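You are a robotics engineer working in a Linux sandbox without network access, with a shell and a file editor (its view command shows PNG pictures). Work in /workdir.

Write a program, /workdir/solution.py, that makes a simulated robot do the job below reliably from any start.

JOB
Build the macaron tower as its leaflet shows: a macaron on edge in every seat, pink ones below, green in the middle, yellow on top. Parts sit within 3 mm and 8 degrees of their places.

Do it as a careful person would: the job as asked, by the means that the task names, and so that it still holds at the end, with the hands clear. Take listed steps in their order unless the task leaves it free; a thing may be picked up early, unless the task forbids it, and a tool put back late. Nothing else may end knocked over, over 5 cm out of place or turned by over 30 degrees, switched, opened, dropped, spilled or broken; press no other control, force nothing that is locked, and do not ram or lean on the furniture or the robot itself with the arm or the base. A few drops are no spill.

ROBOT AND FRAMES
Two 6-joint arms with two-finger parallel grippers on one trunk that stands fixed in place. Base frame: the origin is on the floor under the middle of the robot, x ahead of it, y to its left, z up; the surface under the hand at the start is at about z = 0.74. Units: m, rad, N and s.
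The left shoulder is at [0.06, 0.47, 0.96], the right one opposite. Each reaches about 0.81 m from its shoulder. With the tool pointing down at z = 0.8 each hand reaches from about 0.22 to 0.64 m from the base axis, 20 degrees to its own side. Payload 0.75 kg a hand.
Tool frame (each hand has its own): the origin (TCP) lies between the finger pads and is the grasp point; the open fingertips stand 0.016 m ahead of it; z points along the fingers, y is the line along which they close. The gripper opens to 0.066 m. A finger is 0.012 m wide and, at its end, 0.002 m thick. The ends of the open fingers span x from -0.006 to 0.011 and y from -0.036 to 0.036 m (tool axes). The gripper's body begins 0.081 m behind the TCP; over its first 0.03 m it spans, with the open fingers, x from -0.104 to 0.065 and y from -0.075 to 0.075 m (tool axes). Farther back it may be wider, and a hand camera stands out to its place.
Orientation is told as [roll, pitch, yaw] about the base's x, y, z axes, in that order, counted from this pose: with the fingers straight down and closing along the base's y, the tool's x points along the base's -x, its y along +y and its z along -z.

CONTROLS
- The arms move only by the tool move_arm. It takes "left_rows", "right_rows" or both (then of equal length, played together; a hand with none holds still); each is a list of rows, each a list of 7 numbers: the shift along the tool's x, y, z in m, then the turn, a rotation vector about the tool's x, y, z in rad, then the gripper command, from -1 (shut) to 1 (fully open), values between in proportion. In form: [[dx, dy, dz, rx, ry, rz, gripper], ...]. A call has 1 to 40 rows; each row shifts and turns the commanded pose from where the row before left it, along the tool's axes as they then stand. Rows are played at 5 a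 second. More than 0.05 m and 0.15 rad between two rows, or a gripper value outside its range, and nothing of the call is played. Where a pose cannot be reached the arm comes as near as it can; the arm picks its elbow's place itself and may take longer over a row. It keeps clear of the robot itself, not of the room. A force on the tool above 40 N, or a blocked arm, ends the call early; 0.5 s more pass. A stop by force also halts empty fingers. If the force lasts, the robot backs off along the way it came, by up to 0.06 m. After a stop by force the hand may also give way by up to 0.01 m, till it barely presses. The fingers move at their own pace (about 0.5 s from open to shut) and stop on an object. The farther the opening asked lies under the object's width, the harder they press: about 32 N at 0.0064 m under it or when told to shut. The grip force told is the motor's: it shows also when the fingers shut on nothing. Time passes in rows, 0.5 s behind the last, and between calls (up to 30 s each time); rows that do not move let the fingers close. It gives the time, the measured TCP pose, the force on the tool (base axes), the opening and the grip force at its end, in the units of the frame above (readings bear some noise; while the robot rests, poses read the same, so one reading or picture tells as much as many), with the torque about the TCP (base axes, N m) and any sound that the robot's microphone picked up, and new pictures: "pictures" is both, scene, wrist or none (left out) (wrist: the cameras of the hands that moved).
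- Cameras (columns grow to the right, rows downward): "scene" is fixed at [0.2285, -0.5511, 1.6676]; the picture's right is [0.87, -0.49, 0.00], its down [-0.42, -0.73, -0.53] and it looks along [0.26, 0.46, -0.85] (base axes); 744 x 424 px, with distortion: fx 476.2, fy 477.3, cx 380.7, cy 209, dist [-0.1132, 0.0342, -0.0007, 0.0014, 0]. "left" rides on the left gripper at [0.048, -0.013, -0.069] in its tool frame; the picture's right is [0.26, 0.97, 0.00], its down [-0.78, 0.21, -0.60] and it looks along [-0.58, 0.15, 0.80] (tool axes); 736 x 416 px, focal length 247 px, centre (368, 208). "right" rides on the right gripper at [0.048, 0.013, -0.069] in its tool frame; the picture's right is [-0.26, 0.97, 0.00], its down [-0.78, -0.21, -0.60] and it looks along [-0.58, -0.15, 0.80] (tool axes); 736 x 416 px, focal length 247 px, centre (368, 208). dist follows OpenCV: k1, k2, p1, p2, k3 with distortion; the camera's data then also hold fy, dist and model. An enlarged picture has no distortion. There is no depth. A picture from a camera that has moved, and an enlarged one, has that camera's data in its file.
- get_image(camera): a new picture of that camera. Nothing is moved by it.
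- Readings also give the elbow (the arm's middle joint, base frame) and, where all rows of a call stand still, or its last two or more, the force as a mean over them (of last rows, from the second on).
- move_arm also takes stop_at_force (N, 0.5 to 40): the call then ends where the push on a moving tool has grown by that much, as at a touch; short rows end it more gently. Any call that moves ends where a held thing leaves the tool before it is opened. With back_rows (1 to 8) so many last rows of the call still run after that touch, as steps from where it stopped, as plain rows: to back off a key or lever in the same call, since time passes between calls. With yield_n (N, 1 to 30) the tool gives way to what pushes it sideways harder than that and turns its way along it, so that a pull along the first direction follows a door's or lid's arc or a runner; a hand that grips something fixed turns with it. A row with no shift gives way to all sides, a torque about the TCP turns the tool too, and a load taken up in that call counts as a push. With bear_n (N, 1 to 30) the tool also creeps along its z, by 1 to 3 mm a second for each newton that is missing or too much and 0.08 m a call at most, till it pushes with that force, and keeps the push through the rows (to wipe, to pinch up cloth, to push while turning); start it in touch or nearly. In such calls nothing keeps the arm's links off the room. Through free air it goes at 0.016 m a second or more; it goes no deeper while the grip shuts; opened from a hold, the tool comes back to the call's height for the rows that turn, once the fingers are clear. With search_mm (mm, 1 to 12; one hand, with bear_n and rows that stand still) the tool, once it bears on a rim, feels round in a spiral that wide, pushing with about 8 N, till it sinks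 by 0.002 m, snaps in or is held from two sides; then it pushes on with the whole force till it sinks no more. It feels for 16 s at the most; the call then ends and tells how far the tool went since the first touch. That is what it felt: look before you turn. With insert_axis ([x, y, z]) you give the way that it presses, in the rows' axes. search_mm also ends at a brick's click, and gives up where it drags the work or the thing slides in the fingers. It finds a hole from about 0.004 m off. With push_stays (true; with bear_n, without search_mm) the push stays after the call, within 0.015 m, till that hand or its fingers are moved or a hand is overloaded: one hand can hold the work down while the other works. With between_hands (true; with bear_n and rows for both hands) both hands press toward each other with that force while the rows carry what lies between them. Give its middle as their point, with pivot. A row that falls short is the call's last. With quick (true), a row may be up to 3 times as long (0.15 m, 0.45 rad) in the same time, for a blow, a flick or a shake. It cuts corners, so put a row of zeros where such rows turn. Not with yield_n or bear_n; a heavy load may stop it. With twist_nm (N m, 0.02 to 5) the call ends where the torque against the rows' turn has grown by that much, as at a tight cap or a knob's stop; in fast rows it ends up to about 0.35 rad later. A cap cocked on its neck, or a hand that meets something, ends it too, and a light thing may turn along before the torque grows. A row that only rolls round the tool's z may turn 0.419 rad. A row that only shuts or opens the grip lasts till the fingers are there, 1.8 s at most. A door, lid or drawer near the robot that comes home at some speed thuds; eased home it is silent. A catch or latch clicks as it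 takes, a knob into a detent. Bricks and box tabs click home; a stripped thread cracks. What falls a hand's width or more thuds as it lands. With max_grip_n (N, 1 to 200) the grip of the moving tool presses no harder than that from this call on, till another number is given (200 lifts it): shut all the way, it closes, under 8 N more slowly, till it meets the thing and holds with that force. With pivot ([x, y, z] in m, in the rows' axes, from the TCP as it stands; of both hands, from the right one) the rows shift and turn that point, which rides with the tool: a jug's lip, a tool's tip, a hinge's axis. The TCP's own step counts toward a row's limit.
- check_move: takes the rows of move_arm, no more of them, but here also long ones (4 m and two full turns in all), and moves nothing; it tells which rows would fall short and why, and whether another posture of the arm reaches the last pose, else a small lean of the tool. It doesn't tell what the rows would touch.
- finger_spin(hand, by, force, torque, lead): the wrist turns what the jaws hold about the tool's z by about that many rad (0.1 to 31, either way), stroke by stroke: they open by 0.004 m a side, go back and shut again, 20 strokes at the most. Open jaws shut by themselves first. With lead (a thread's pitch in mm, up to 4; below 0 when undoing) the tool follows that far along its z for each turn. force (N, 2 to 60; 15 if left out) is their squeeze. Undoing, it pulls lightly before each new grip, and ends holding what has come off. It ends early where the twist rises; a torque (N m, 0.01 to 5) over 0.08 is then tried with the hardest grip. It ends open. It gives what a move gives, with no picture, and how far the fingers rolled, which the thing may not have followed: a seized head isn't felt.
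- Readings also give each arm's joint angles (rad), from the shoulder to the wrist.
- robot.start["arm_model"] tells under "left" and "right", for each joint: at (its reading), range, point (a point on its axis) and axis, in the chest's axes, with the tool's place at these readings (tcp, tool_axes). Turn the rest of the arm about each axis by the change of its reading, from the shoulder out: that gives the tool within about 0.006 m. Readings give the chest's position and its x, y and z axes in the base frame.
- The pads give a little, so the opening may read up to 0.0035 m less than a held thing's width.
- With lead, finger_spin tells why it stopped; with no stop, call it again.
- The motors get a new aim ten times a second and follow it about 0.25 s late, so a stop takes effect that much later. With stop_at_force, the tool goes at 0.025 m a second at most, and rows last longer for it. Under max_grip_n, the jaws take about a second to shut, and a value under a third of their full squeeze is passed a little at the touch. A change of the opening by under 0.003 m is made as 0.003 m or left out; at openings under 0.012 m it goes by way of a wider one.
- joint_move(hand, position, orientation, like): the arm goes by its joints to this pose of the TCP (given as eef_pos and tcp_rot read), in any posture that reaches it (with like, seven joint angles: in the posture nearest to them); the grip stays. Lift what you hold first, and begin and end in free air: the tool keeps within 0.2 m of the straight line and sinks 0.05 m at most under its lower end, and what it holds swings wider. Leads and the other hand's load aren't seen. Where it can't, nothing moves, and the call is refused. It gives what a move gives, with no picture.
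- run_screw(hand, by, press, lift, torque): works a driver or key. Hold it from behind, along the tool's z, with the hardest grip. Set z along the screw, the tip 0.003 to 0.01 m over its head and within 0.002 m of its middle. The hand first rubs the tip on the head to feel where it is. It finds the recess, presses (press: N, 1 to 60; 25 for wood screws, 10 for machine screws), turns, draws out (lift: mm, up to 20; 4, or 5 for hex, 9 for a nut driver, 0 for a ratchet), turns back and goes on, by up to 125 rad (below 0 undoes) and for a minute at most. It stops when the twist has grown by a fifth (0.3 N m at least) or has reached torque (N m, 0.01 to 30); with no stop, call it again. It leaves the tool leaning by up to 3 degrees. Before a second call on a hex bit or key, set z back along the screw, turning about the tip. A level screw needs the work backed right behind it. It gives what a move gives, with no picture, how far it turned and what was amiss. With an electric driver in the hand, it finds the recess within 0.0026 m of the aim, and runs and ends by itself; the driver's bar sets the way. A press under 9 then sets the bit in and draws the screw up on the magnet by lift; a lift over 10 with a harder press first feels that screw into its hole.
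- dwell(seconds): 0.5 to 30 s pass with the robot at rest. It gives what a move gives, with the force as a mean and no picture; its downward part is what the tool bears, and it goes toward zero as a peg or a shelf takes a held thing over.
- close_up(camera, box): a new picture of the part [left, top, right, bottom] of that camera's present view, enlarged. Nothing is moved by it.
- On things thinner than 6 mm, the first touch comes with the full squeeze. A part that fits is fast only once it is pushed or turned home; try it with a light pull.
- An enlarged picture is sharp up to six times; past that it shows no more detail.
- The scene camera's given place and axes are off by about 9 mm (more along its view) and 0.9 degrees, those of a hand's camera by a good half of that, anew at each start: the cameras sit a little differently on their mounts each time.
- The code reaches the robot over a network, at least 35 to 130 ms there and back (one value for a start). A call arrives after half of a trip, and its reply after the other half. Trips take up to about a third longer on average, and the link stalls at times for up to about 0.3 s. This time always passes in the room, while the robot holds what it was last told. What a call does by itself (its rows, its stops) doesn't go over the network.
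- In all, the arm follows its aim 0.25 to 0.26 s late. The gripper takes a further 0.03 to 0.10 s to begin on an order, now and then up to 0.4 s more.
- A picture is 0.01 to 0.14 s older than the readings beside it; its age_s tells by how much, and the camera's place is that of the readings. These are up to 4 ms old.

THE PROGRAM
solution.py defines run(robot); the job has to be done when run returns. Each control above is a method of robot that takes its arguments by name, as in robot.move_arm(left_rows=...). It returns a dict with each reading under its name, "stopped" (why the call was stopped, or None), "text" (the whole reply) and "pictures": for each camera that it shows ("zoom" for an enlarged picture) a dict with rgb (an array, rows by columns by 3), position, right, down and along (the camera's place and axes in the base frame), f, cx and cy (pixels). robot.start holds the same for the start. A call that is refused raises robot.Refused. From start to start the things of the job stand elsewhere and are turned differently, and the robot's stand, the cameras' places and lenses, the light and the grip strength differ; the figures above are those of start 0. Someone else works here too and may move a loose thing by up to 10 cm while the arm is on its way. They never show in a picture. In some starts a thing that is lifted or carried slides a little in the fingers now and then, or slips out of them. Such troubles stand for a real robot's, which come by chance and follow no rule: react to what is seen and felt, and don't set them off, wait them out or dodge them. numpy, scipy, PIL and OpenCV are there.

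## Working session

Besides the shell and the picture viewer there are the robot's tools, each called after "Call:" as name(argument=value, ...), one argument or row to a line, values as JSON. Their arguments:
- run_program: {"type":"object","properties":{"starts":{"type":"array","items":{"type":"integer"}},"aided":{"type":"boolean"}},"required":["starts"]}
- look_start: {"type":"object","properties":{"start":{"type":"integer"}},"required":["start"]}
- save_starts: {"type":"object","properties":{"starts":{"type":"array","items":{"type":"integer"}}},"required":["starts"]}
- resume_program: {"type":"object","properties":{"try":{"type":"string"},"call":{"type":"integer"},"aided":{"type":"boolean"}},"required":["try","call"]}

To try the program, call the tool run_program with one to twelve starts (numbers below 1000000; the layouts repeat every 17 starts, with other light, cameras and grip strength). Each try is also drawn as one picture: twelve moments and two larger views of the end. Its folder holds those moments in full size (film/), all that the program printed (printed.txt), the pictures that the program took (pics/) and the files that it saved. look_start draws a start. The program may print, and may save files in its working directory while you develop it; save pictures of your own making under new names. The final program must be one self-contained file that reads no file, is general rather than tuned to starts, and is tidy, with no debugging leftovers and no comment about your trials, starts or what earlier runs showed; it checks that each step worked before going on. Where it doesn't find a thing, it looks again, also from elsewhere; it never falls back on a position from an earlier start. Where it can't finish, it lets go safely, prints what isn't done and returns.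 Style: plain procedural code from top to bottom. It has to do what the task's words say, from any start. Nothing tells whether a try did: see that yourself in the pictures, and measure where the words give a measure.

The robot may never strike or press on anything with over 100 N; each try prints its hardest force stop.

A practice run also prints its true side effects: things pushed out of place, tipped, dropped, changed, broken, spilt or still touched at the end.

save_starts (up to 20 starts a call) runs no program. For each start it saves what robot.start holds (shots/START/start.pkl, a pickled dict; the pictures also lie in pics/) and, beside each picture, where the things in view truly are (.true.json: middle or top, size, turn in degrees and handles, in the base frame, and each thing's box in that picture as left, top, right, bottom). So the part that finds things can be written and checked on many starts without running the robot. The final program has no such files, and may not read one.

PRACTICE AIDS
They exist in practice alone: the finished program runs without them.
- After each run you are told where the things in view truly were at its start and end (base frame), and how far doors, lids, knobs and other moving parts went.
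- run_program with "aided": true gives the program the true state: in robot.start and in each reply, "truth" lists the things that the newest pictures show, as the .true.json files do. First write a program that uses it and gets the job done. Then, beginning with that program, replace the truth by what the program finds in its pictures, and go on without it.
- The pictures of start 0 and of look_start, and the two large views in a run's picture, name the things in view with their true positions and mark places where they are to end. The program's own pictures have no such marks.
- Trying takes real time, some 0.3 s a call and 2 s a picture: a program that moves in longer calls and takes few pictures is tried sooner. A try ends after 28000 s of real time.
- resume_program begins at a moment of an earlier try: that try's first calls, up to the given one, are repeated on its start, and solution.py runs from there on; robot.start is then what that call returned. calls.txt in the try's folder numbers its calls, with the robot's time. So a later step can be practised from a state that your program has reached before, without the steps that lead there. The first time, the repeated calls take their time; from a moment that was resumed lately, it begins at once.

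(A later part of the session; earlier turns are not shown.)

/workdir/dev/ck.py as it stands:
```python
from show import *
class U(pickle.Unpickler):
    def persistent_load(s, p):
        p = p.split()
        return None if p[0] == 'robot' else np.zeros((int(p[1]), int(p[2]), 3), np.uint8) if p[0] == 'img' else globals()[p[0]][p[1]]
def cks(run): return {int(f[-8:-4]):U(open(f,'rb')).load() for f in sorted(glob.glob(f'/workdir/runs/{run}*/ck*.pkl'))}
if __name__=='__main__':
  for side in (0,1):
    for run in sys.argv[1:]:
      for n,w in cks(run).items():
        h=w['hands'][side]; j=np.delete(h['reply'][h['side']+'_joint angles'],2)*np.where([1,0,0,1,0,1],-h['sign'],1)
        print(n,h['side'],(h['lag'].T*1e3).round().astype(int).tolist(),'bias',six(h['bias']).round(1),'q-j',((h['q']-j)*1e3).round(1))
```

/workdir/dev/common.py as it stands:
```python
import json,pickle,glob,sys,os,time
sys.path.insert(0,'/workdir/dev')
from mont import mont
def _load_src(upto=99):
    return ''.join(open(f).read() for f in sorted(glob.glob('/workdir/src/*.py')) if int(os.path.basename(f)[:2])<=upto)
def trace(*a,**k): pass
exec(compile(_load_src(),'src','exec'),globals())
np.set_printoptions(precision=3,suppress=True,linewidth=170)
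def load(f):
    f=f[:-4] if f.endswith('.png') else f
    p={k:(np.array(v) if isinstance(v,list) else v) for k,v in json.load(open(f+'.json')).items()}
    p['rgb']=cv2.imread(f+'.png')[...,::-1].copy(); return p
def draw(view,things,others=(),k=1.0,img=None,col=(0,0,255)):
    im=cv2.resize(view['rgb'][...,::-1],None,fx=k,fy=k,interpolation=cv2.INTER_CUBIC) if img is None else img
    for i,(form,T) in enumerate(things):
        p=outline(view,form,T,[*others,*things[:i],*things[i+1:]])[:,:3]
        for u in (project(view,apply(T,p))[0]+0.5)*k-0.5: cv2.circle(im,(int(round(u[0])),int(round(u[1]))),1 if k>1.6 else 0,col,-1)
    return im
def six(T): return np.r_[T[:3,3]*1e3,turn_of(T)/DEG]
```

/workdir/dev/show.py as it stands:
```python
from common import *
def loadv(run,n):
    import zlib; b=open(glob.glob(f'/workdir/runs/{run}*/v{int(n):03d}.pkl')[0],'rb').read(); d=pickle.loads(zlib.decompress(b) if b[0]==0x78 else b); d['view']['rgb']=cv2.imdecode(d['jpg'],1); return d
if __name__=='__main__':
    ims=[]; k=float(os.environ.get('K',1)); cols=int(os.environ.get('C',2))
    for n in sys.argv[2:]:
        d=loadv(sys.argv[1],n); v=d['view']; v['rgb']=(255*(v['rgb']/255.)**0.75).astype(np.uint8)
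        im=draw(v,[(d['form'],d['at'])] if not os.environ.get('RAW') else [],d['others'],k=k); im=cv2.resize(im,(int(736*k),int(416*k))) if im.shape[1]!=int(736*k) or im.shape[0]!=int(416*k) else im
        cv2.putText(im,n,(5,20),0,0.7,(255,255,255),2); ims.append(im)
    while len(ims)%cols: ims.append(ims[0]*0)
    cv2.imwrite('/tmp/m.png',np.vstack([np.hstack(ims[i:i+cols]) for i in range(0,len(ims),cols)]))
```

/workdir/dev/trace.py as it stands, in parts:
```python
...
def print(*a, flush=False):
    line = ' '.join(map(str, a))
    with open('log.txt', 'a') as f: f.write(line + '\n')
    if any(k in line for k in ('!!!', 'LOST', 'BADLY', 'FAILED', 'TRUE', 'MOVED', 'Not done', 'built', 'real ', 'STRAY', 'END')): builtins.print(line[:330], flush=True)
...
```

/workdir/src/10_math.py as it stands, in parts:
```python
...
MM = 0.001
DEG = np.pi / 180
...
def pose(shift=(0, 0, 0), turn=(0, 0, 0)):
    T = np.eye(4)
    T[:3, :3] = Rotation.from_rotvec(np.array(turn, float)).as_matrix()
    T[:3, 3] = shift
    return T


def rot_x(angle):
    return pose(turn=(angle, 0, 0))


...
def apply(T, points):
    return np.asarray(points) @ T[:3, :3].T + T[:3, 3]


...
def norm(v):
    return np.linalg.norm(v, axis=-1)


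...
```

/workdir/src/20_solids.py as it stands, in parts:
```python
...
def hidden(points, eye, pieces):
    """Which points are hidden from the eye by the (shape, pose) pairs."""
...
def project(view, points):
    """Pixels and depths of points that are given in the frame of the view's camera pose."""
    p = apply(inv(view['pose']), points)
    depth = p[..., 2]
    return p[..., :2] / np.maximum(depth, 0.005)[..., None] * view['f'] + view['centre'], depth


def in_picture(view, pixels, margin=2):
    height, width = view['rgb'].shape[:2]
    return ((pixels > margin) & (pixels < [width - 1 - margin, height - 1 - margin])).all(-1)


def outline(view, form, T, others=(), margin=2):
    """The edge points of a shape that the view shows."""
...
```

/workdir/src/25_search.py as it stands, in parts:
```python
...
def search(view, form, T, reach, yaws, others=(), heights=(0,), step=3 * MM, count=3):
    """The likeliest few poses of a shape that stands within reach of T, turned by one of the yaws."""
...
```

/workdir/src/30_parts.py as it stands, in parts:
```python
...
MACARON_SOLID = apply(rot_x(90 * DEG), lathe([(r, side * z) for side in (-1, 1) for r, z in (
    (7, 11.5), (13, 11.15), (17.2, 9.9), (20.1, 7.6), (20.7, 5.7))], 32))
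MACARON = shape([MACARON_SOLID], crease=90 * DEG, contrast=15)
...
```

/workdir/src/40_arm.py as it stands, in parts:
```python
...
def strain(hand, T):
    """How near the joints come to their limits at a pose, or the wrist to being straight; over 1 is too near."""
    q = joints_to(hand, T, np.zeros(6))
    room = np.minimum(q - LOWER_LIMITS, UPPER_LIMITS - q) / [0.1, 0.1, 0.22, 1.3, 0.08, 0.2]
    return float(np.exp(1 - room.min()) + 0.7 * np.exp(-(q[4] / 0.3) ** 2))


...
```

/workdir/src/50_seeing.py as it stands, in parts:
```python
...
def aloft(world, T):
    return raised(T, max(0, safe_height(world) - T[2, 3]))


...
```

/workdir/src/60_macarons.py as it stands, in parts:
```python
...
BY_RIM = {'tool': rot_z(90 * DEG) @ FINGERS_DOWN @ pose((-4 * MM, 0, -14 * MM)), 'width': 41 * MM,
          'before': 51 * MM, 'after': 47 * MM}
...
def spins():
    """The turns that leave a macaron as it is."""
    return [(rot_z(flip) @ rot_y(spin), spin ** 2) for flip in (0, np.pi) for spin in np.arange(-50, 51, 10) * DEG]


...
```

View /tmp/m.png

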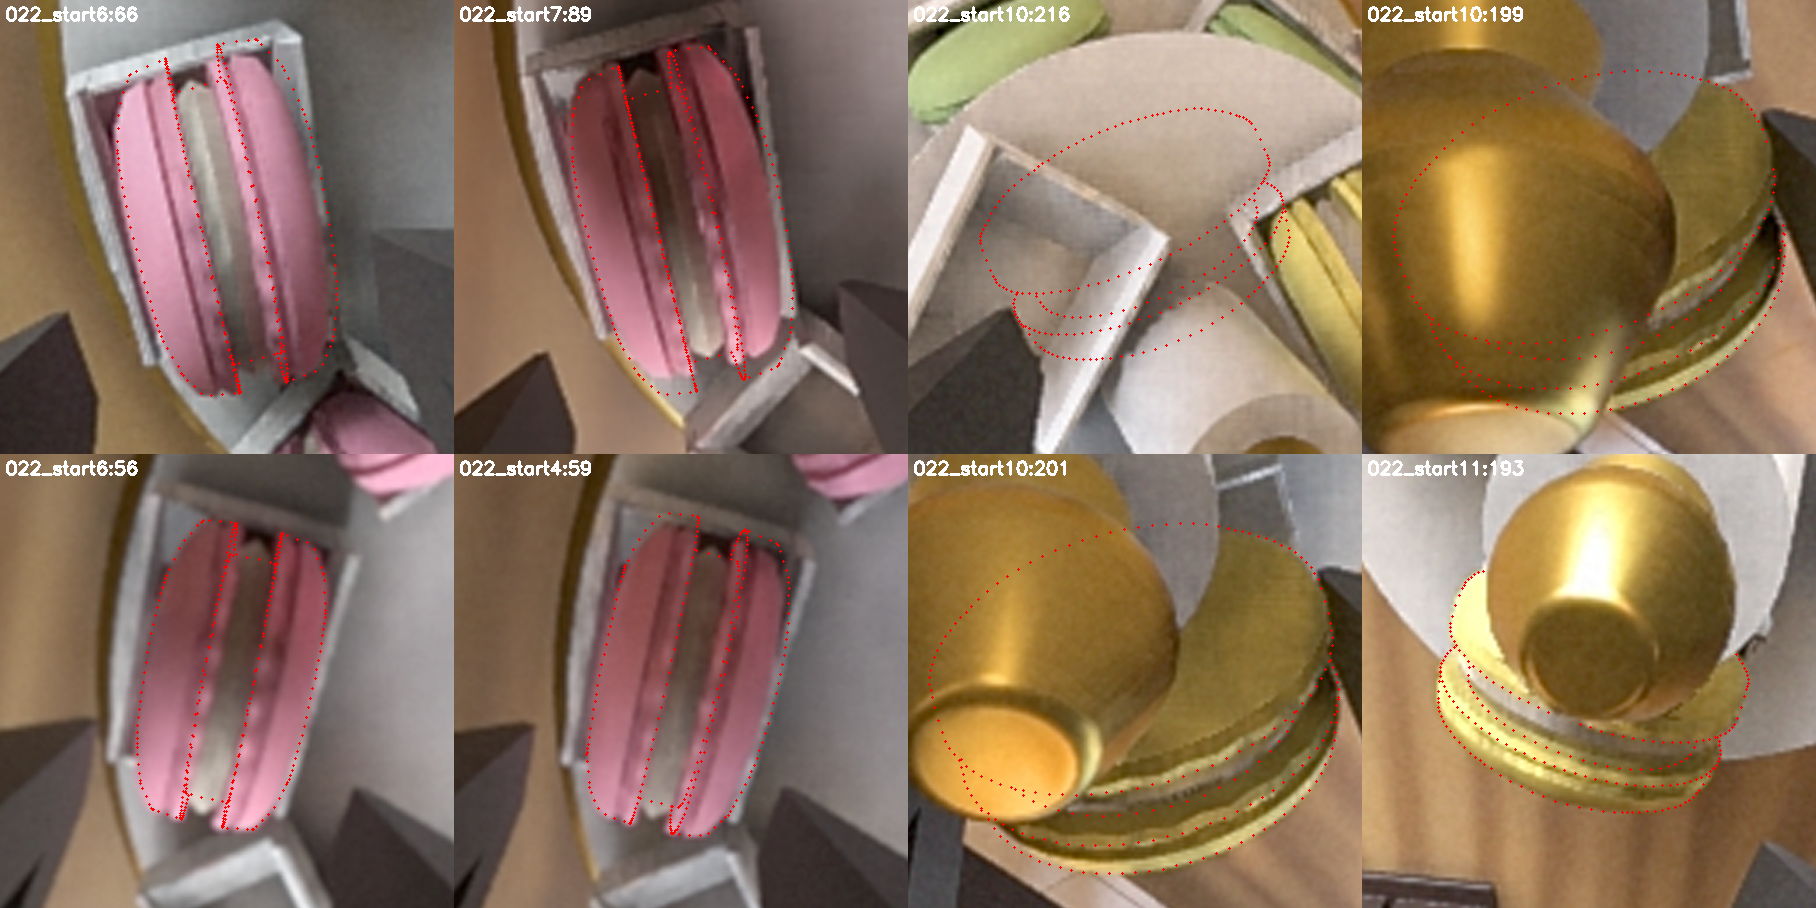

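```bash
cd /workdir && awk '$1>=575' runs/022_start14/log.txt | cut -c1-170 | head -30; echo; awk '$1>=36 && $1<=80' runs/022_start7/log.txt | cut -c1-150; echo;  awk '$1>=446' runs/022_start9/log.txt | cut -c1-150 | head -14; cat > /tmp/a.py <<'EOF'
import re,glob,numpy as np
np.set_printoptions(precision=1,suppress=True,linewidth=200)
def P(l): 
    m=re.search(r'\[([-\d. ]+)\|([-\d. ]+)\]',l); return np.array((m[1]+m[2]).split(),float)
for d in sorted(glob.glob('/workdir/runs/022*')):
    out=[]; end=None; first=False
    for l in open(d+'/log.txt'):
        if ' end ' in l: end=P(l)
        if ' grip ' in l: e=end; first=True
        if ' held ' in l and '|' in l:
            h=P(l)
            if first:
                m=re.search(r'\] \[([-\d.e ]+)\]',l); p=np.array(m[1].split(),float)*1e3
                z0=17.5 if abs(p[2]-h[2]*-1-17.5)<1.8 else 14
                r=np.array([p[0]-4+e[0], p[2]-z0+e[2]]); first=False
                out.append('%.0f,%.0f'%tuple(r))
            elif np.linalg.norm(h[:3])>1.5: out.append('LATE(%s)'%h)
    print(d[-7:],' '.join(out))
EOF
python3 /tmp/a.py
```

```text
 575 1107s lined [-0.2 0.2 -0.9 | 0.0 0.1 -0.1] 
 577 1109s end [0.8 -1.7 -2.7 | 0.4 -0.1 0.2] 
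 581 1113s look top tier [-0.2 -0.0 0.1 | 0.1 0.1 1.7] 0.7052 v184
 581 1113s seated top tier 1 [-0.2 -0.8 -0.2 | -1.9 0.0 -0.4] 0.6946 v185
 581 1113s ===== yellow right 8 2 
 581 1113s way 0.3431 
 584 1124s look rack [19.6 15.3 0.3 | 2.9 -3.3 1.9] 0.8482 v186
 584 1124s miss [-11.6 19.3 -195.9 | 4.0 -3.4 0.8] 
 586 1128s look rack [-4.8 -0.5 -3.7 | -0.1 -0.2 -1.1] 0.6507 v187
 586 1128s miss [-1.5 6.1 -8.8 | 0.3 0.2 -1.0] 
 590 1135s lined [0.6 -1.5 0.2 | 0.3 -0.1 -0.1] 
 592 1137s end [1.1 0.7 -1.7 | 0.1 0.0 -0.1] 
 593 1139s grip 0.0412 
 595 1142s way 1.44 
 596 1142s !!! stopped in row 1 (right hand): the held thing left the tool; the commanded pose is now the measured one ['stopped in row 1 (right hand): the held thing lef
 596 1142s LOST 0.0281 [492.6 -72.0 812.9 | 114.4 129.9 11.4] 
   TRUE tower base [0.345, 0.078, 0.78] -107.0 0
   TRUE middle tier [0.346, 0.079, 0.842] -107.0 0
   TRUE top tier [0.346, 0.079, 0.903] 15.0 0
   TRUE macarons 13 ['b 0.7/80', 'b 1.0/80', 'b 1.1/80', 'b 1.1/80', 'b 1.3/80', 'b 1.4/80', 'b 1.9/80', 'm 0.5/80', 'm 1.2/80', 'm 1.2/80', 'm 1.4/80', 'm 1.5/80', 't 1.
Not done: the yellow macarons
real 1618 s, cpu 232 s

  38  121s lined [-0.2 -0.3 -0.3 | -0.1 0.1 0.0] 
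  40  123s end [-2.6 -0.5 -2.5 | 0.0 -0.3 -0.1] 
  41  124s grip 0.0292 
  42      MOVED tower base [0.413, -0.109, 0.78] 168.0 -> [0.342, -0.023, 0.78] 173.0 0
  42  131s slid [-0.083  0.111  0.   ] [-0.068  0.089 -0.013] None [-0.8, -12.3, -0.3] 
  43      MOVED tower base [0.342, -0.023, 0.78] 173.0 -> [0.336, -0.019, 0.78] 173.0 0
  49  140s look base [-10.3 4.1 -0.7 | 0.7 -0.1 5.5] 0.7099 v012
  52  149s look base [0.3 -0.3 0.4 | 0.1 -0.1 -0.1] 0.7212 v013
  53  149s key base [0.338 0.683 0.347] v014
  53  149s ##### the pink macarons 
  53  149s ===== pink left 0 0 
  54  158s way 0.276 
  57  164s look rack [-4.1 6.0 -1.6 | 2.3 0.1 0.4] 0.7037 v015
  57  164s miss [-3.3 5.0 -87.0 | 2.1 0.3 0.9] 
  58      MOVED tower base [0.336, -0.019, 0.78] 173.0 -> [0.346, -0.106, 0.78] 172.0 0
  59  167s look rack [-0.2 2.5 1.3 | -2.5 0.7 0.1] 0.6422 v016
  59  167s miss [0.4 -5.4 1.1 | -2.8 -0.4 -0.2] 
  63  174s lined [1.0 0.9 2.6 | -0.2 0.3 0.1] 
  64  174s look rack [0.4 -0.3 -0.2 | 0.0 -0.1 0.2] 0.6351 v017
  64  174s miss [1.3 1.3 2.5 | -0.1 0.4 0.4] 
  66  177s lined [0.6 0.2 0.4 | -0.2 0.1 -0.1] 
  68  180s end [-2.1 -1.9 -9.7 | 0.6 -0.9 0.2] 
  69  182s grip 0.0227 
  71  185s way 0.3712 
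  73  188s look base [-53.2 -55.5 1.5 | 1.8 1.1 2.0] 0.5004 v018
  73  188s held [-1.6 0.3 -8.4 | 3.2 -0.0 0.3] [0.006 0.    0.026] 0.6222 v019
  75  196s look base [-11.0 -15.9 6.9 | -4.0 2.7 0.9] 0.6339 v020
  75  196s way 0.3332 
  77  204s look base [6.5 8.0 -6.0 | 3.2 -1.3 1.5] 0.6113 v021
  77  204s held [0.1 -0.2 -0.3 | -3.7 0.0 -1.7] [0.005 0.    0.026] 0.672 v022
  77  204s miss [-12.0 7.3 -62.8 | 6.9 -2.1 2.6] 
  79  207s look base [-1.4 0.7 -0.2 | 1.1 0.3 -0.1] 0.6081 v023
  79  207s held [0.0 -0.1 0.1 | -0.3 0.0 0.0] [0.005 0.    0.026] 0.6402 v024
  79  207s miss [2.1 1.1 -1.8 | 0.3 -0.5 -0.8] 

 447  840s look middle tier [0.2 -0.0 0.3 | -0.0 0.0 -0.0] 0.7857 v135
 447  840s seated middle tier 2 [0.3 -0.7 -0.5 | -1.7 -0.0 0.2] 0.8155 v136
 447  840s ===== green right 2 5 
 448  847s way 0.2702 
 451  855s look rack [-7.4 25.2 -4.9 | 6.6 1.6 3.6] 0.6851 v137
 451  855s miss [2.8 1.9 -133.4 | -7.3 0.8 3.6] 
 453  858s look rack [3.7 -1.0 1.9 | -0.5 -0.7 -1.7] 0.546 v138
 453  858s miss [-5.3 -1.3 -2.5 | 0.3 -0.8 -1.5] 
 454  860s lined [0.5 0.3 0.8 | 0.4 0.0 -0.2] 
 456  862s end [0.2 0.6 0.8 | -0.3 -0.3 0.1] 
 457  865s grip 0.0228 
 459  867s way 0.5326 
 460  870s !!! stopped in row 8 (right hand): the held thing left the tool; the commanded pose is now the measured one ['stopped in row 8 (right hand)
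 460  870s LOST 0 [380.8 -71.2 943.9 | -178.1 17.7 -1.4] 
start10 0,-2 1,1 -0,-0 -1,-2 -1,0 -4,0 -1,-0 -1,1 -1,-1 -2,0 -1,-0 -1,-0 -1,3 LATE([-1.3 -0.2  1.9  2.1  0.   1.1]) -1,-1 -2,-1 -0,1 -1,-0 -1,-3 LATE([-0.5  2.3 -1.1 -1.7  0.   2.8]) LATE([ 0.3 -3.   3.2  1.6 -0.  -3.7]) LATE([-0.1  0.7 -1.4  1.9 -0.   1.3])
start11 0,1 -1,2 -1,7 1,-0 -1,-1 -2,-1 -1,-2 2,0 LATE([-0.7 -0.3  1.8 -1.7  0.   0.6]) -2,-4 -1,0 -1,-2 -2,-1 -1,2 1,0 1,-0 -2,4 -2,2 -4,-2
start12 0,-1 -1,0 1,0 -1,-3 -1,-0 -2,1 -1,-2 -1,-0 -0,-1 2,0 -0,-0 -2,-2 0,-2 -1,0 0,-1 -1,3 1,1 0,1
start13 -2,-1 -2,-1 -1,-1 -4,-3 -1,0 1,0 -2,-3 -1,1 -1,-3 -3,2 -1,0 -0,1 2,-1 -1,-2 -2,-4 LATE([ 0.5  0.1 -1.8 -2.3  0.  -1.1]) -2,6 2,-0 -8,2
start14 -1,-1 -2,4 1,0 -1,6 -2,-1 -1,-0 -2,-2 -3,-2 -0,-3 0,-1 -1,-1 -1,0 2,-0 4,-2 0,-1 -2,1 3,1
start15 -1,-0 -3,-1 -0,0 -2,-1 -1,-1 -3,-1 -2,-2 -2,-1 -2,-1 -0,2 0,1
_start4 -3,2 LATE([-1.9  0.6  4.1  2.8  0.   1.3]) -2,1 -1,-1 -0,-2 -0,-2 -4,6 -0,-1 -1,-0 -0,-1 0,-1 -0,-1 -1,-1 -1,0 2,0 -0,-0 1,2 2,1 -1,1
_start5 0,1 1,1 -2,-1 -0,-0 2,2 -1,-1 -1,0 3,-0 -1,-1
_start6 -0,-2 -0,0 -1,-2 -2,-4 -2,-2 -1,-0
_start7 -0,-1 -2,-2 LATE([ 1.  -0.1 -2.   2.3  0.   1.3]) LATE([-1.3 -0.2  3.9  0.2  0.  -0.4]) -4,-3 -1,-4 0,-1 -2,-1
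_start8 -0,2 -2,-0 -1,4 0,-1 -0,0 -0,-0 -1,-1 -2,1 -2,7 0,-0 -2,-1 -4,-2 -1,7 -0,0 -1,-1 -1,1 -2,2 -3,4
_start9 2,-2 -1,-0 -1,-2 -0,-1 0,4 5,-2 2,1 3,-1 4,-0 -1,-0 LATE([ 0.5  0.2 -1.8 -0.3 -0.   0.2]) 0,-0 -2,-0
```

```bash
cd /workdir && ls runs/022_start14/pics | tail -5; python3 - <<'EOF'
import cv2,glob,numpy as np
ims=[]
for r in ('9','14','15'):
    f=sorted(glob.glob(f'/workdir/runs/022_start{r}/pics/*.png'))[-3:]
    f=[x for x in f if 'scene' in x]+[x for x in f if ('left' if r=='15' else 'right') in x]
    ims.append(np.hstack([cv2.resize(cv2.imread(x),(880,500)) for x in f[:2]]))
cv2.imwrite('/tmp/m.png',np.vstack(ims))
EOF
```

```text
650_scene.png
651_left.json
651_left.png
652_right.json
652_right.png
```

View /tmp/m.png

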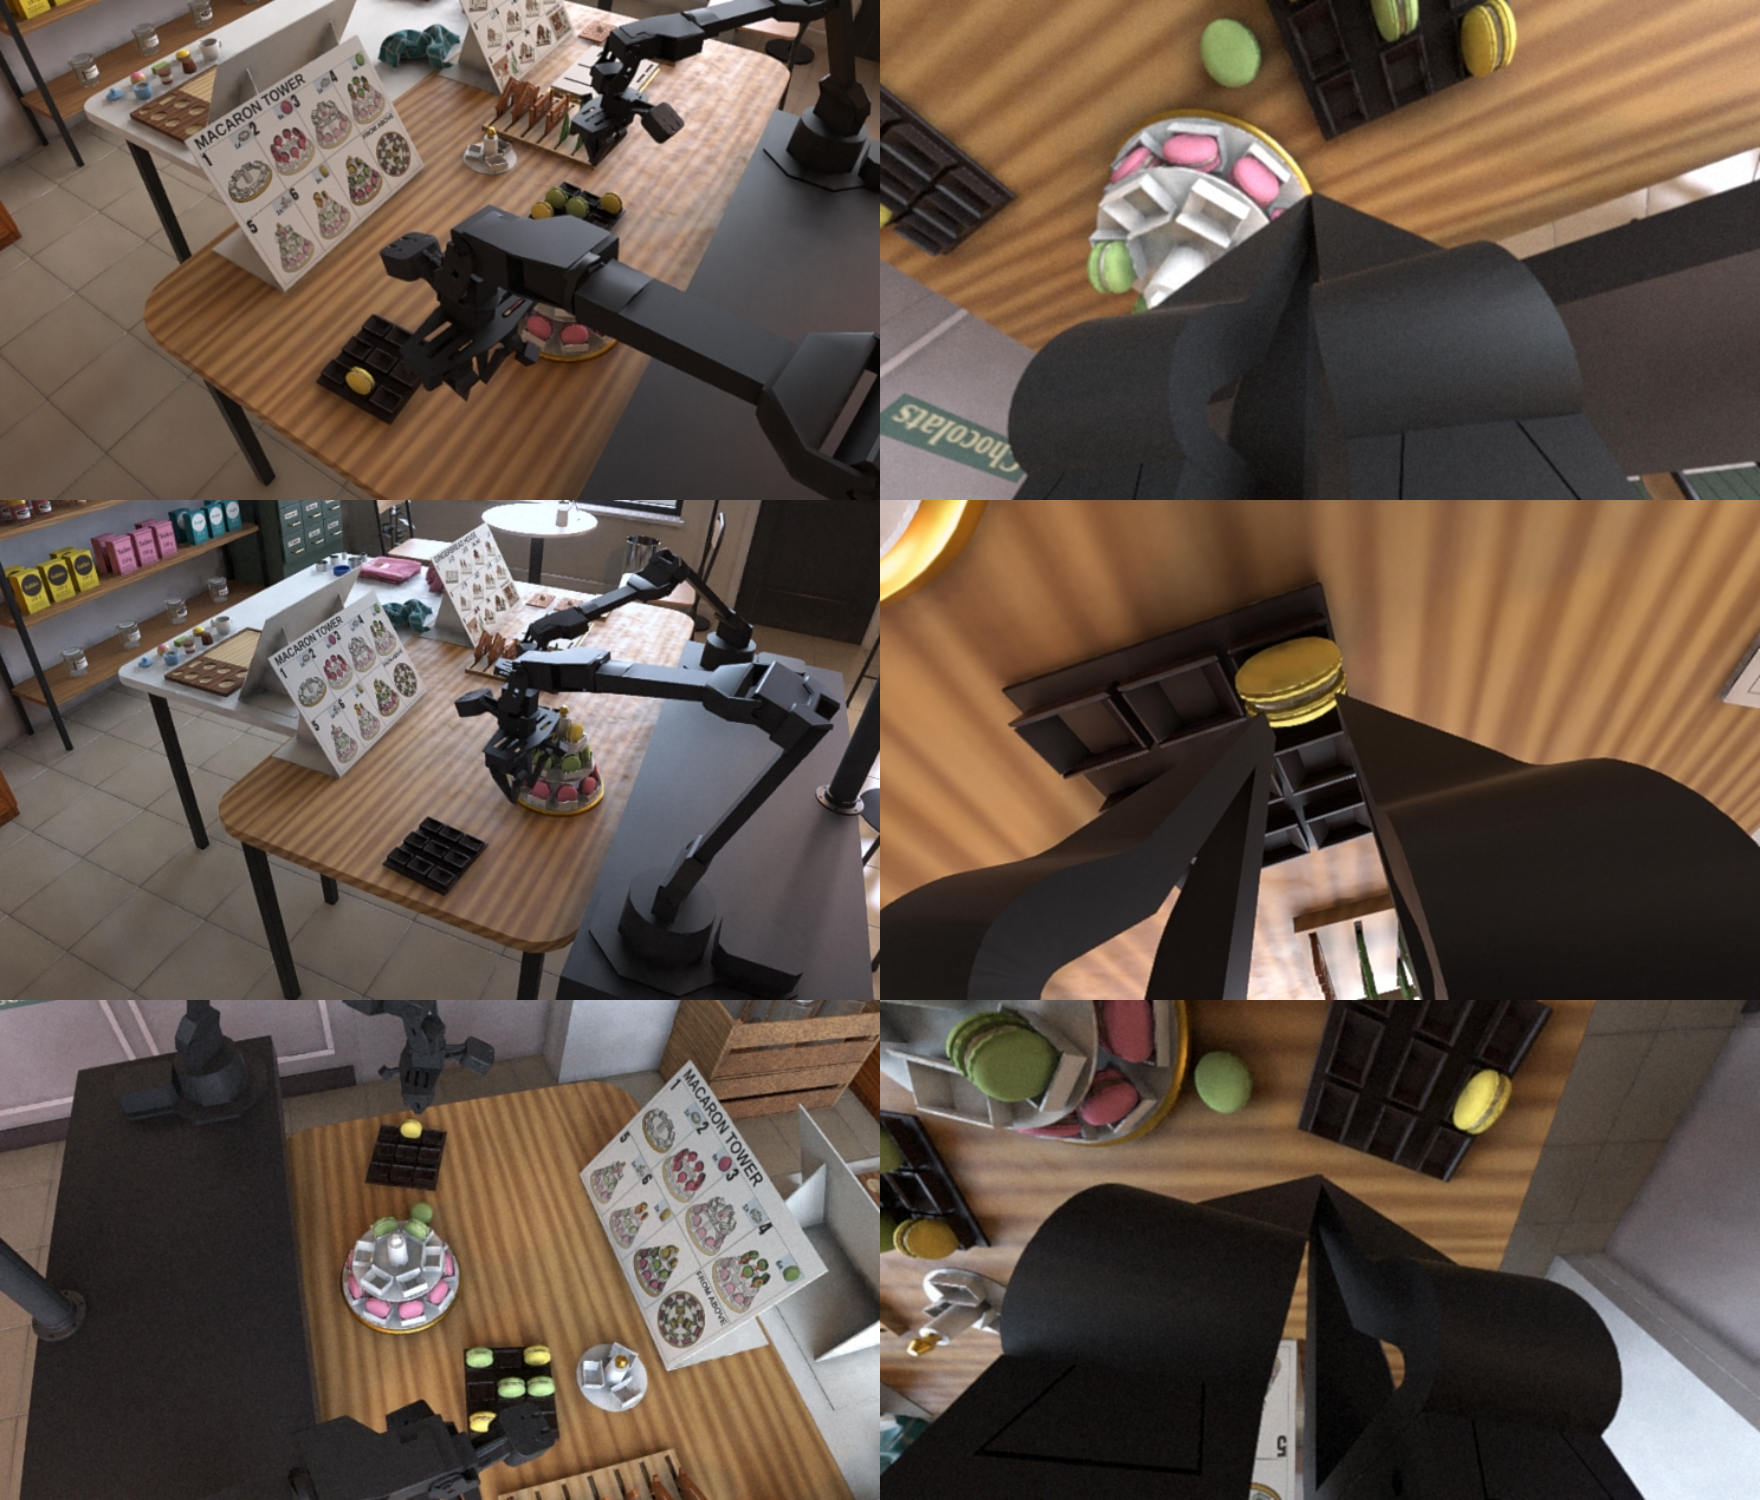

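```bash
cd /workdir && cat > /tmp/a.py <<'EOF'
import sys; sys.path.insert(0,'/workdir/dev')
from ck import *
# why was the way costly in start 10
C=cks('022_start10'); print(sorted(C)[-5:])
w=C[sorted(C)[-2]]; top=w['top']; hand=w['hands'][1]; print(top['filled'], top['pose'][:3,3], hand['shoulder'], six(hand['bias']))
seat=top['pose']@top['seats'][1]; print(seat[:3,3])
for tilt in (-40,-20,0,20,40):
    row=[]
    for spin,p in spins():
        end=seat@spin@rot_x(tilt*DEG)@BY_RIM['tool']
        row.append('%.1f/%.1f'%(strain(hand,end),strain(hand,aloft(w,pose(0.042*seat[:3,2])@end))))
    print(tilt,' '.join(row[2:9]),'|',' '.join(row[13:20]))
# bias distribution
B=[]
for r in glob.glob('/workdir/runs/022*'):
    for n,w in cks(os.path.basename(r)).items():
        for h in w['hands']: B.append(six(h['bias']))
B=np.array(B); print('bias shift',np.percentile(norm(B[:,:3]),[50,90,99,100]),'turn',np.percentile(norm(B[:,3:]),[50,90,99,100]))
print(np.percentile(B,[1,50,99],axis=0))
L=np.array([h['lag'].T.ravel() for r in glob.glob('/workdir/runs/022*') for h in list(cks(os.path.basename(r)).values())[-1]['hands']])*1e3
print(L.mean(0).round(1),L.std(0).round(1),L.max(0).round(1),sep='\n')
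EOF
python3 /tmp/a.py
```

```text
[493, 531, 561, 589, 670]
['yellow', None, 'yellow'] [0.35  0.046 0.864] [ 0.06 -0.47  0.96] [ 0.437  0.562  4.279 -1.577 -1.714  2.142]
[0.34  0.015 0.89 ]
-40 0.5/0.5 0.4/0.5 0.4/0.5 0.4/0.6 0.9/0.9 2.7/1.3 1.9/2.2 | 78.6/303.0 106.9/502.5 147.7/815.0 205.4/1271.5 284.9/1870.2 390.5/2534.9 522.8/3093.1
-20 0.5/1.5 0.6/1.3 0.7/1.2 1.0/1.2 1.5/1.3 2.6/1.5 4.0/1.9 | 3.5/13.3 4.0/21.9 5.7/34.7 8.0/52.3 11.2/74.0 15.4/96.8 20.6/115.3
0 2.8/2.9 2.8/2.8 2.8/2.8 2.8/2.8 1.5/2.8 1.9/2.8 2.6/2.8 | 1.1/2.8 2.8/2.8 2.8/2.8 2.8/2.8 2.8/2.8 2.8/3.2 2.8/3.7
20 14.2/72.0 10.7/62.3 7.9/49.1 5.6/35.7 4.0/24.3 2.8/15.6 2.8/9.7 | 0.4/0.4 0.3/0.3 0.3/0.3 0.3/0.5 0.3/1.1 0.3/2.8 0.4/2.8
40 385.9/1971.1 292.2/1687.8 214.9/1301.1 155.1/921.5 111.1/612.2 79.7/388.7 57.8/239.6 | 0.5/0.4 0.4/0.3 0.3/0.3 0.3/0.3 0.3/0.3 0.4/0.4 0.5/0.4
bias shift [ 1.308  3.647  5.819 45.786] turn [ 3.146  5.339  7.395 10.622]
[[-2.907 -1.599 -2.572 -4.488 -3.206 -5.805]
 [ 0.    -0.002  0.902  0.416  0.     0.   ]
 [ 2.768  0.978  5.777  4.219  3.616  7.213]]
[-0.7 16.8  6.8  0.8  1.7 -1.5  5.2 13.5  6.8  2.6  1.6  4.9]
[5.4 7.8 5.6 3.8 5.9 7.8 0.9 1.3 2.2 0.7 1.7 1.5]
[12.2 29.1 19.1  8.4 13.5 10.8  6.7 16.5 12.1  4.5  5.1  8. ]
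```

```bash
cd /workdir && cat > /tmp/b.py <<'EOF'
import sys; sys.path.insert(0,'/workdir/dev')
from show import *
import collections
W=collections.defaultdict(list)
for r in ('022_start5','022_start4','022_start10','022_start9'):
    for l in open(f'/workdir/runs/{r}/log.txt'):
        p=l.split()
        if p[-1][0]=='v' and p[-1][1:].isdigit():
            d=loadv(r+'/',0) if 0 else None
            import zlib; d=pickle.loads(zlib.decompress(open(f'/workdir/runs/{r}/{p[-1]}.pkl','rb').read())); d['view']['rgb']=np.zeros((416,736,3),np.uint8)
            if p[2] in('scene',): continue
            W[p[2]+' '+(p[3] if p[2] in('look',) else '')].append((round(float(outline(d['view'],d['form'],d['at'],d['others'])[:,13].sum())),r[4:]+':'+p[-1]))
for k,v in W.items(): v.sort(); print(k,v[:4],v[len(v)//2][0],v[-1][0])
EOF
time python3 /tmp/b.py
```

```text
look rack [(118, 'start10:v171'), (121, 'start10:v170'), (128, 'start4:v182'), (132, 'start10:v179')] 337 708
look base [(88, 'start5:v103'), (118, 'start5:v101'), (277, 'start10:v029'), (291, 'start10:v037')] 852 2271
key  [(140, 'start5:v093'), (145, 'start10:v014'), (145, 'start4:v015'), (146, 'start9:v013')] 147 167
held  [(188, 'start10:v199'), (194, 'start10:v191'), (194, 'start10:v193'), (195, 'start10:v197')] 210 293
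seated  [(200, 'start10:v114'), (210, 'start10:v185'), (210, 'start9:v128'), (212, 'start5:v022')] 224 278
look middle [(364, 'start10:v111'), (374, 'start10:v109'), (389, 'start10:v092'), (436, 'start10:v127')] 748 2024
watch  [(529, 'start10:v160'), (593, 'start10:v162'), (597, 'start4:v172'), (621, 'start4:v174')] 898 1121
look top [(157, 'start10:v192'), (176, 'start10:v198'), (197, 'start10:v194'), (216, 'start10:v196')] 1273 1686
real	0m10.679s
user	0m18.298s
sys	0m0.918s
```

```bash
cd /workdir
cat > /tmp/c.py <<'EOF'
import sys; sys.path.insert(0,'/workdir/dev')
from show import *
M=np.array([[-1,1.5],[1,-0.5],[0,-1]])
def shade_map(rgb): return np.log(cv2.GaussianBlur(rgb.astype(np.float32),(0,0),1)+1)@M
import matplotlib; matplotlib.use('Agg'); import matplotlib.pyplot as plt
runs=['022_start%d'%k for k in (4,8,10,11,12,13,14)]+['021_start1']
fig,ax=plt.subplots(4,4,figsize=(18,14)); ax=ax.ravel()
for i,r in enumerate(runs):
    col=side=None; P={}
    for l in open(f'/workdir/runs/{r}/log.txt'):
        p=l.split()
        if '=====' in l: col,side=p[3],p[4]
        if len(p)>2 and p[2] in('seated','held') and p[-1][0]=='v':
            d=loadv(r+'/../'+r+'/',p[-1][1:]) if 0 else None
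            import zlib; d=pickle.loads(zlib.decompress(open(f'/workdir/runs/{r}/{p[-1]}.pkl','rb').read())); v=d['view']; v['rgb']=cv2.imdecode(d['jpg'],1)
            S=shade_map(v['rgb'])
            pts=apply(d['at'],MACARON_SOLID[abs(MACARON_SOLID[:,1])>7*MM]*[0.93,1,0.93]); px=project(v,pts)[0]
            ok=in_picture(v,px)&~hidden(apply(d['at'],MACARON_SOLID[abs(MACARON_SOLID[:,1])>7*MM]),v['pose'][:3,3],[*d['others'],(MACARON,d['at'])]); px=px[ok].round().astype(int)
            P.setdefault((side,col),[]).append(S[px[::3,1],px[::3,0]])
            b=v['rgb'].sum(2)>120; s=S[b]; P.setdefault((side,'all'),[]).append(s[np.random.randint(len(s),size=150)])
    for j,s in enumerate(('left','right')):
        a=ax[2*i+j]
        for c,k in (('all','k'),('pink','m'),('green','g'),('yellow','y')):
            if (s,c) in P: q=np.vstack(P[s,c]); a.plot(q[:,0],q[:,1],k+'.',ms=2)
        a.set_xlim(-1,0.6); a.set_ylim(-0.5,2.2); a.set_title(r+s); a.grid()
plt.tight_layout(); plt.savefig('/tmp/m.png',dpi=90)
EOF
python3 /tmp/c.py
```

```text
Traceback (most recent call last):
  File "/tmp/c.py", line 5, in <module>
    import matplotlib; matplotlib.use('Agg'); import matplotlib.pyplot as plt
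    ^^^^^^^^^^^^^^^^^
ModuleNotFoundError: No module named 'matplotlib'
```

View /tmp/m.png

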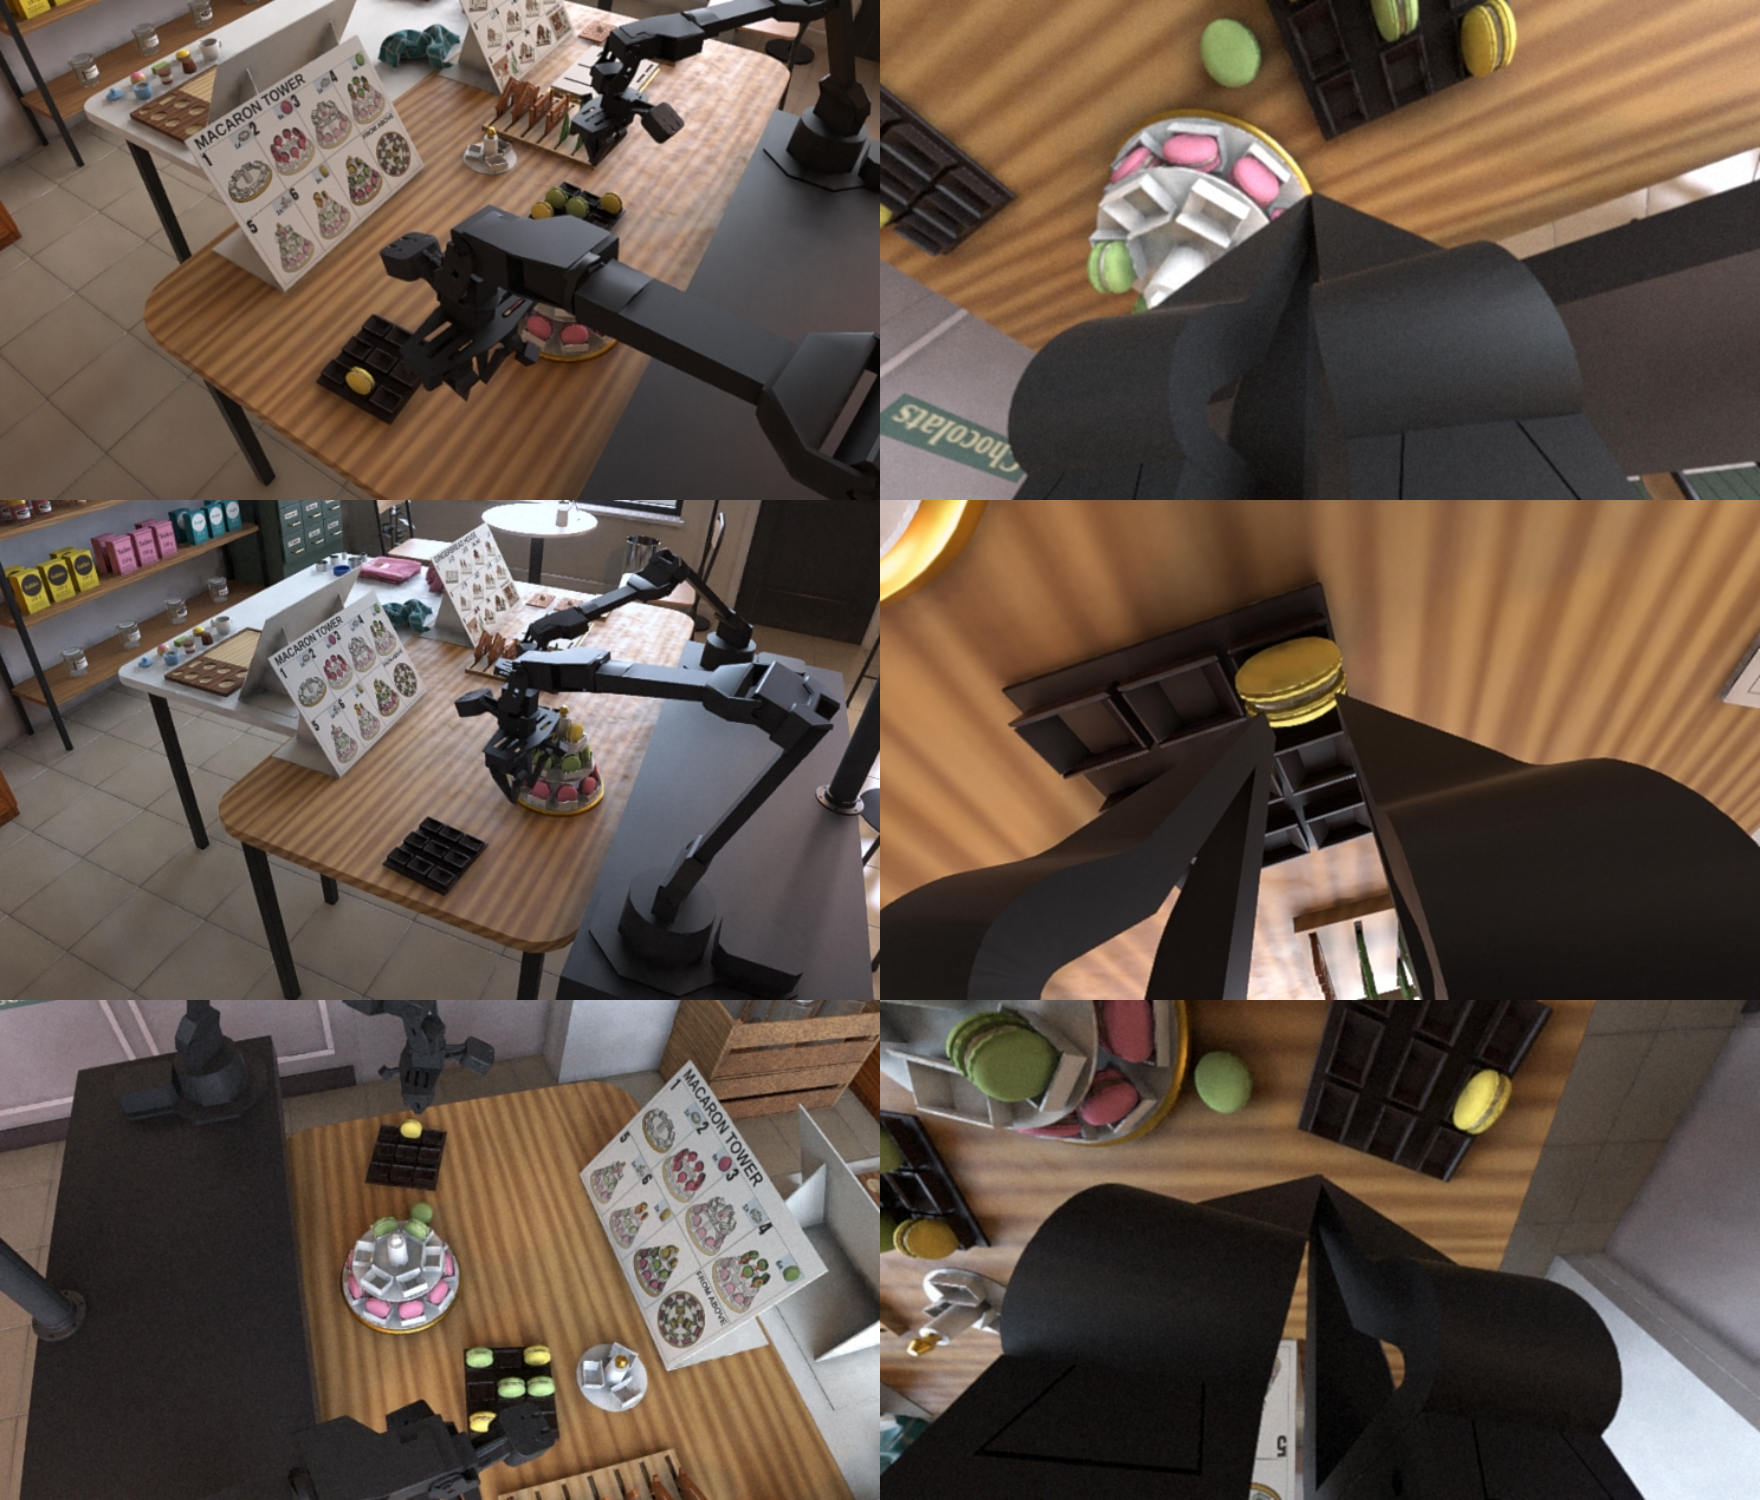

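```bash
cd /workdir && python3 - <<'EOF'
s=open('/tmp/c.py').read()
s=s.replace("import matplotlib; matplotlib.use('Agg'); import matplotlib.pyplot as plt\n","").replace("fig,ax=plt.subplots(4,4,figsize=(18,14)); ax=ax.ravel()\n","tiles=[]\n")
s=s[:s.index("    for j,s in enumerate")]+'''    for j,s in enumerate(('left','right')):
        im=np.full((330,400,3),255,np.uint8)
        for g in np.arange(-1,2.3,0.5): cv2.line(im,(int((g+1)*250),0),(int((g+1)*250),330),(220,220,220)); cv2.line(im,(0,int(330-(g+0.5)*120)),(400,int(330-(g+0.5)*120)),(220,220,220))
        for c,k in (('all',(90,90,90)),('pink',(255,0,255)),('green',(0,180,0)),('yellow',(0,170,255))):
            if (s,c) in P:
                for q in np.vstack(P[s,c]): cv2.circle(im,(int((q[0]+1)*250),int(330-(q[1]+0.5)*120)),0 if c=='all' else 1,k,-1)
        cv2.putText(im,r[4:]+s,(5,15),0,0.5,(0,0,0)); tiles.append(im)
cv2.imwrite('/tmp/m.png',np.vstack([np.hstack(tiles[i:i+4]) for i in range(0,16,4)]))
'''
open('/tmp/c.py','w').write(s)
EOF
python3 /tmp/c.py
```

```text
(no output)
```

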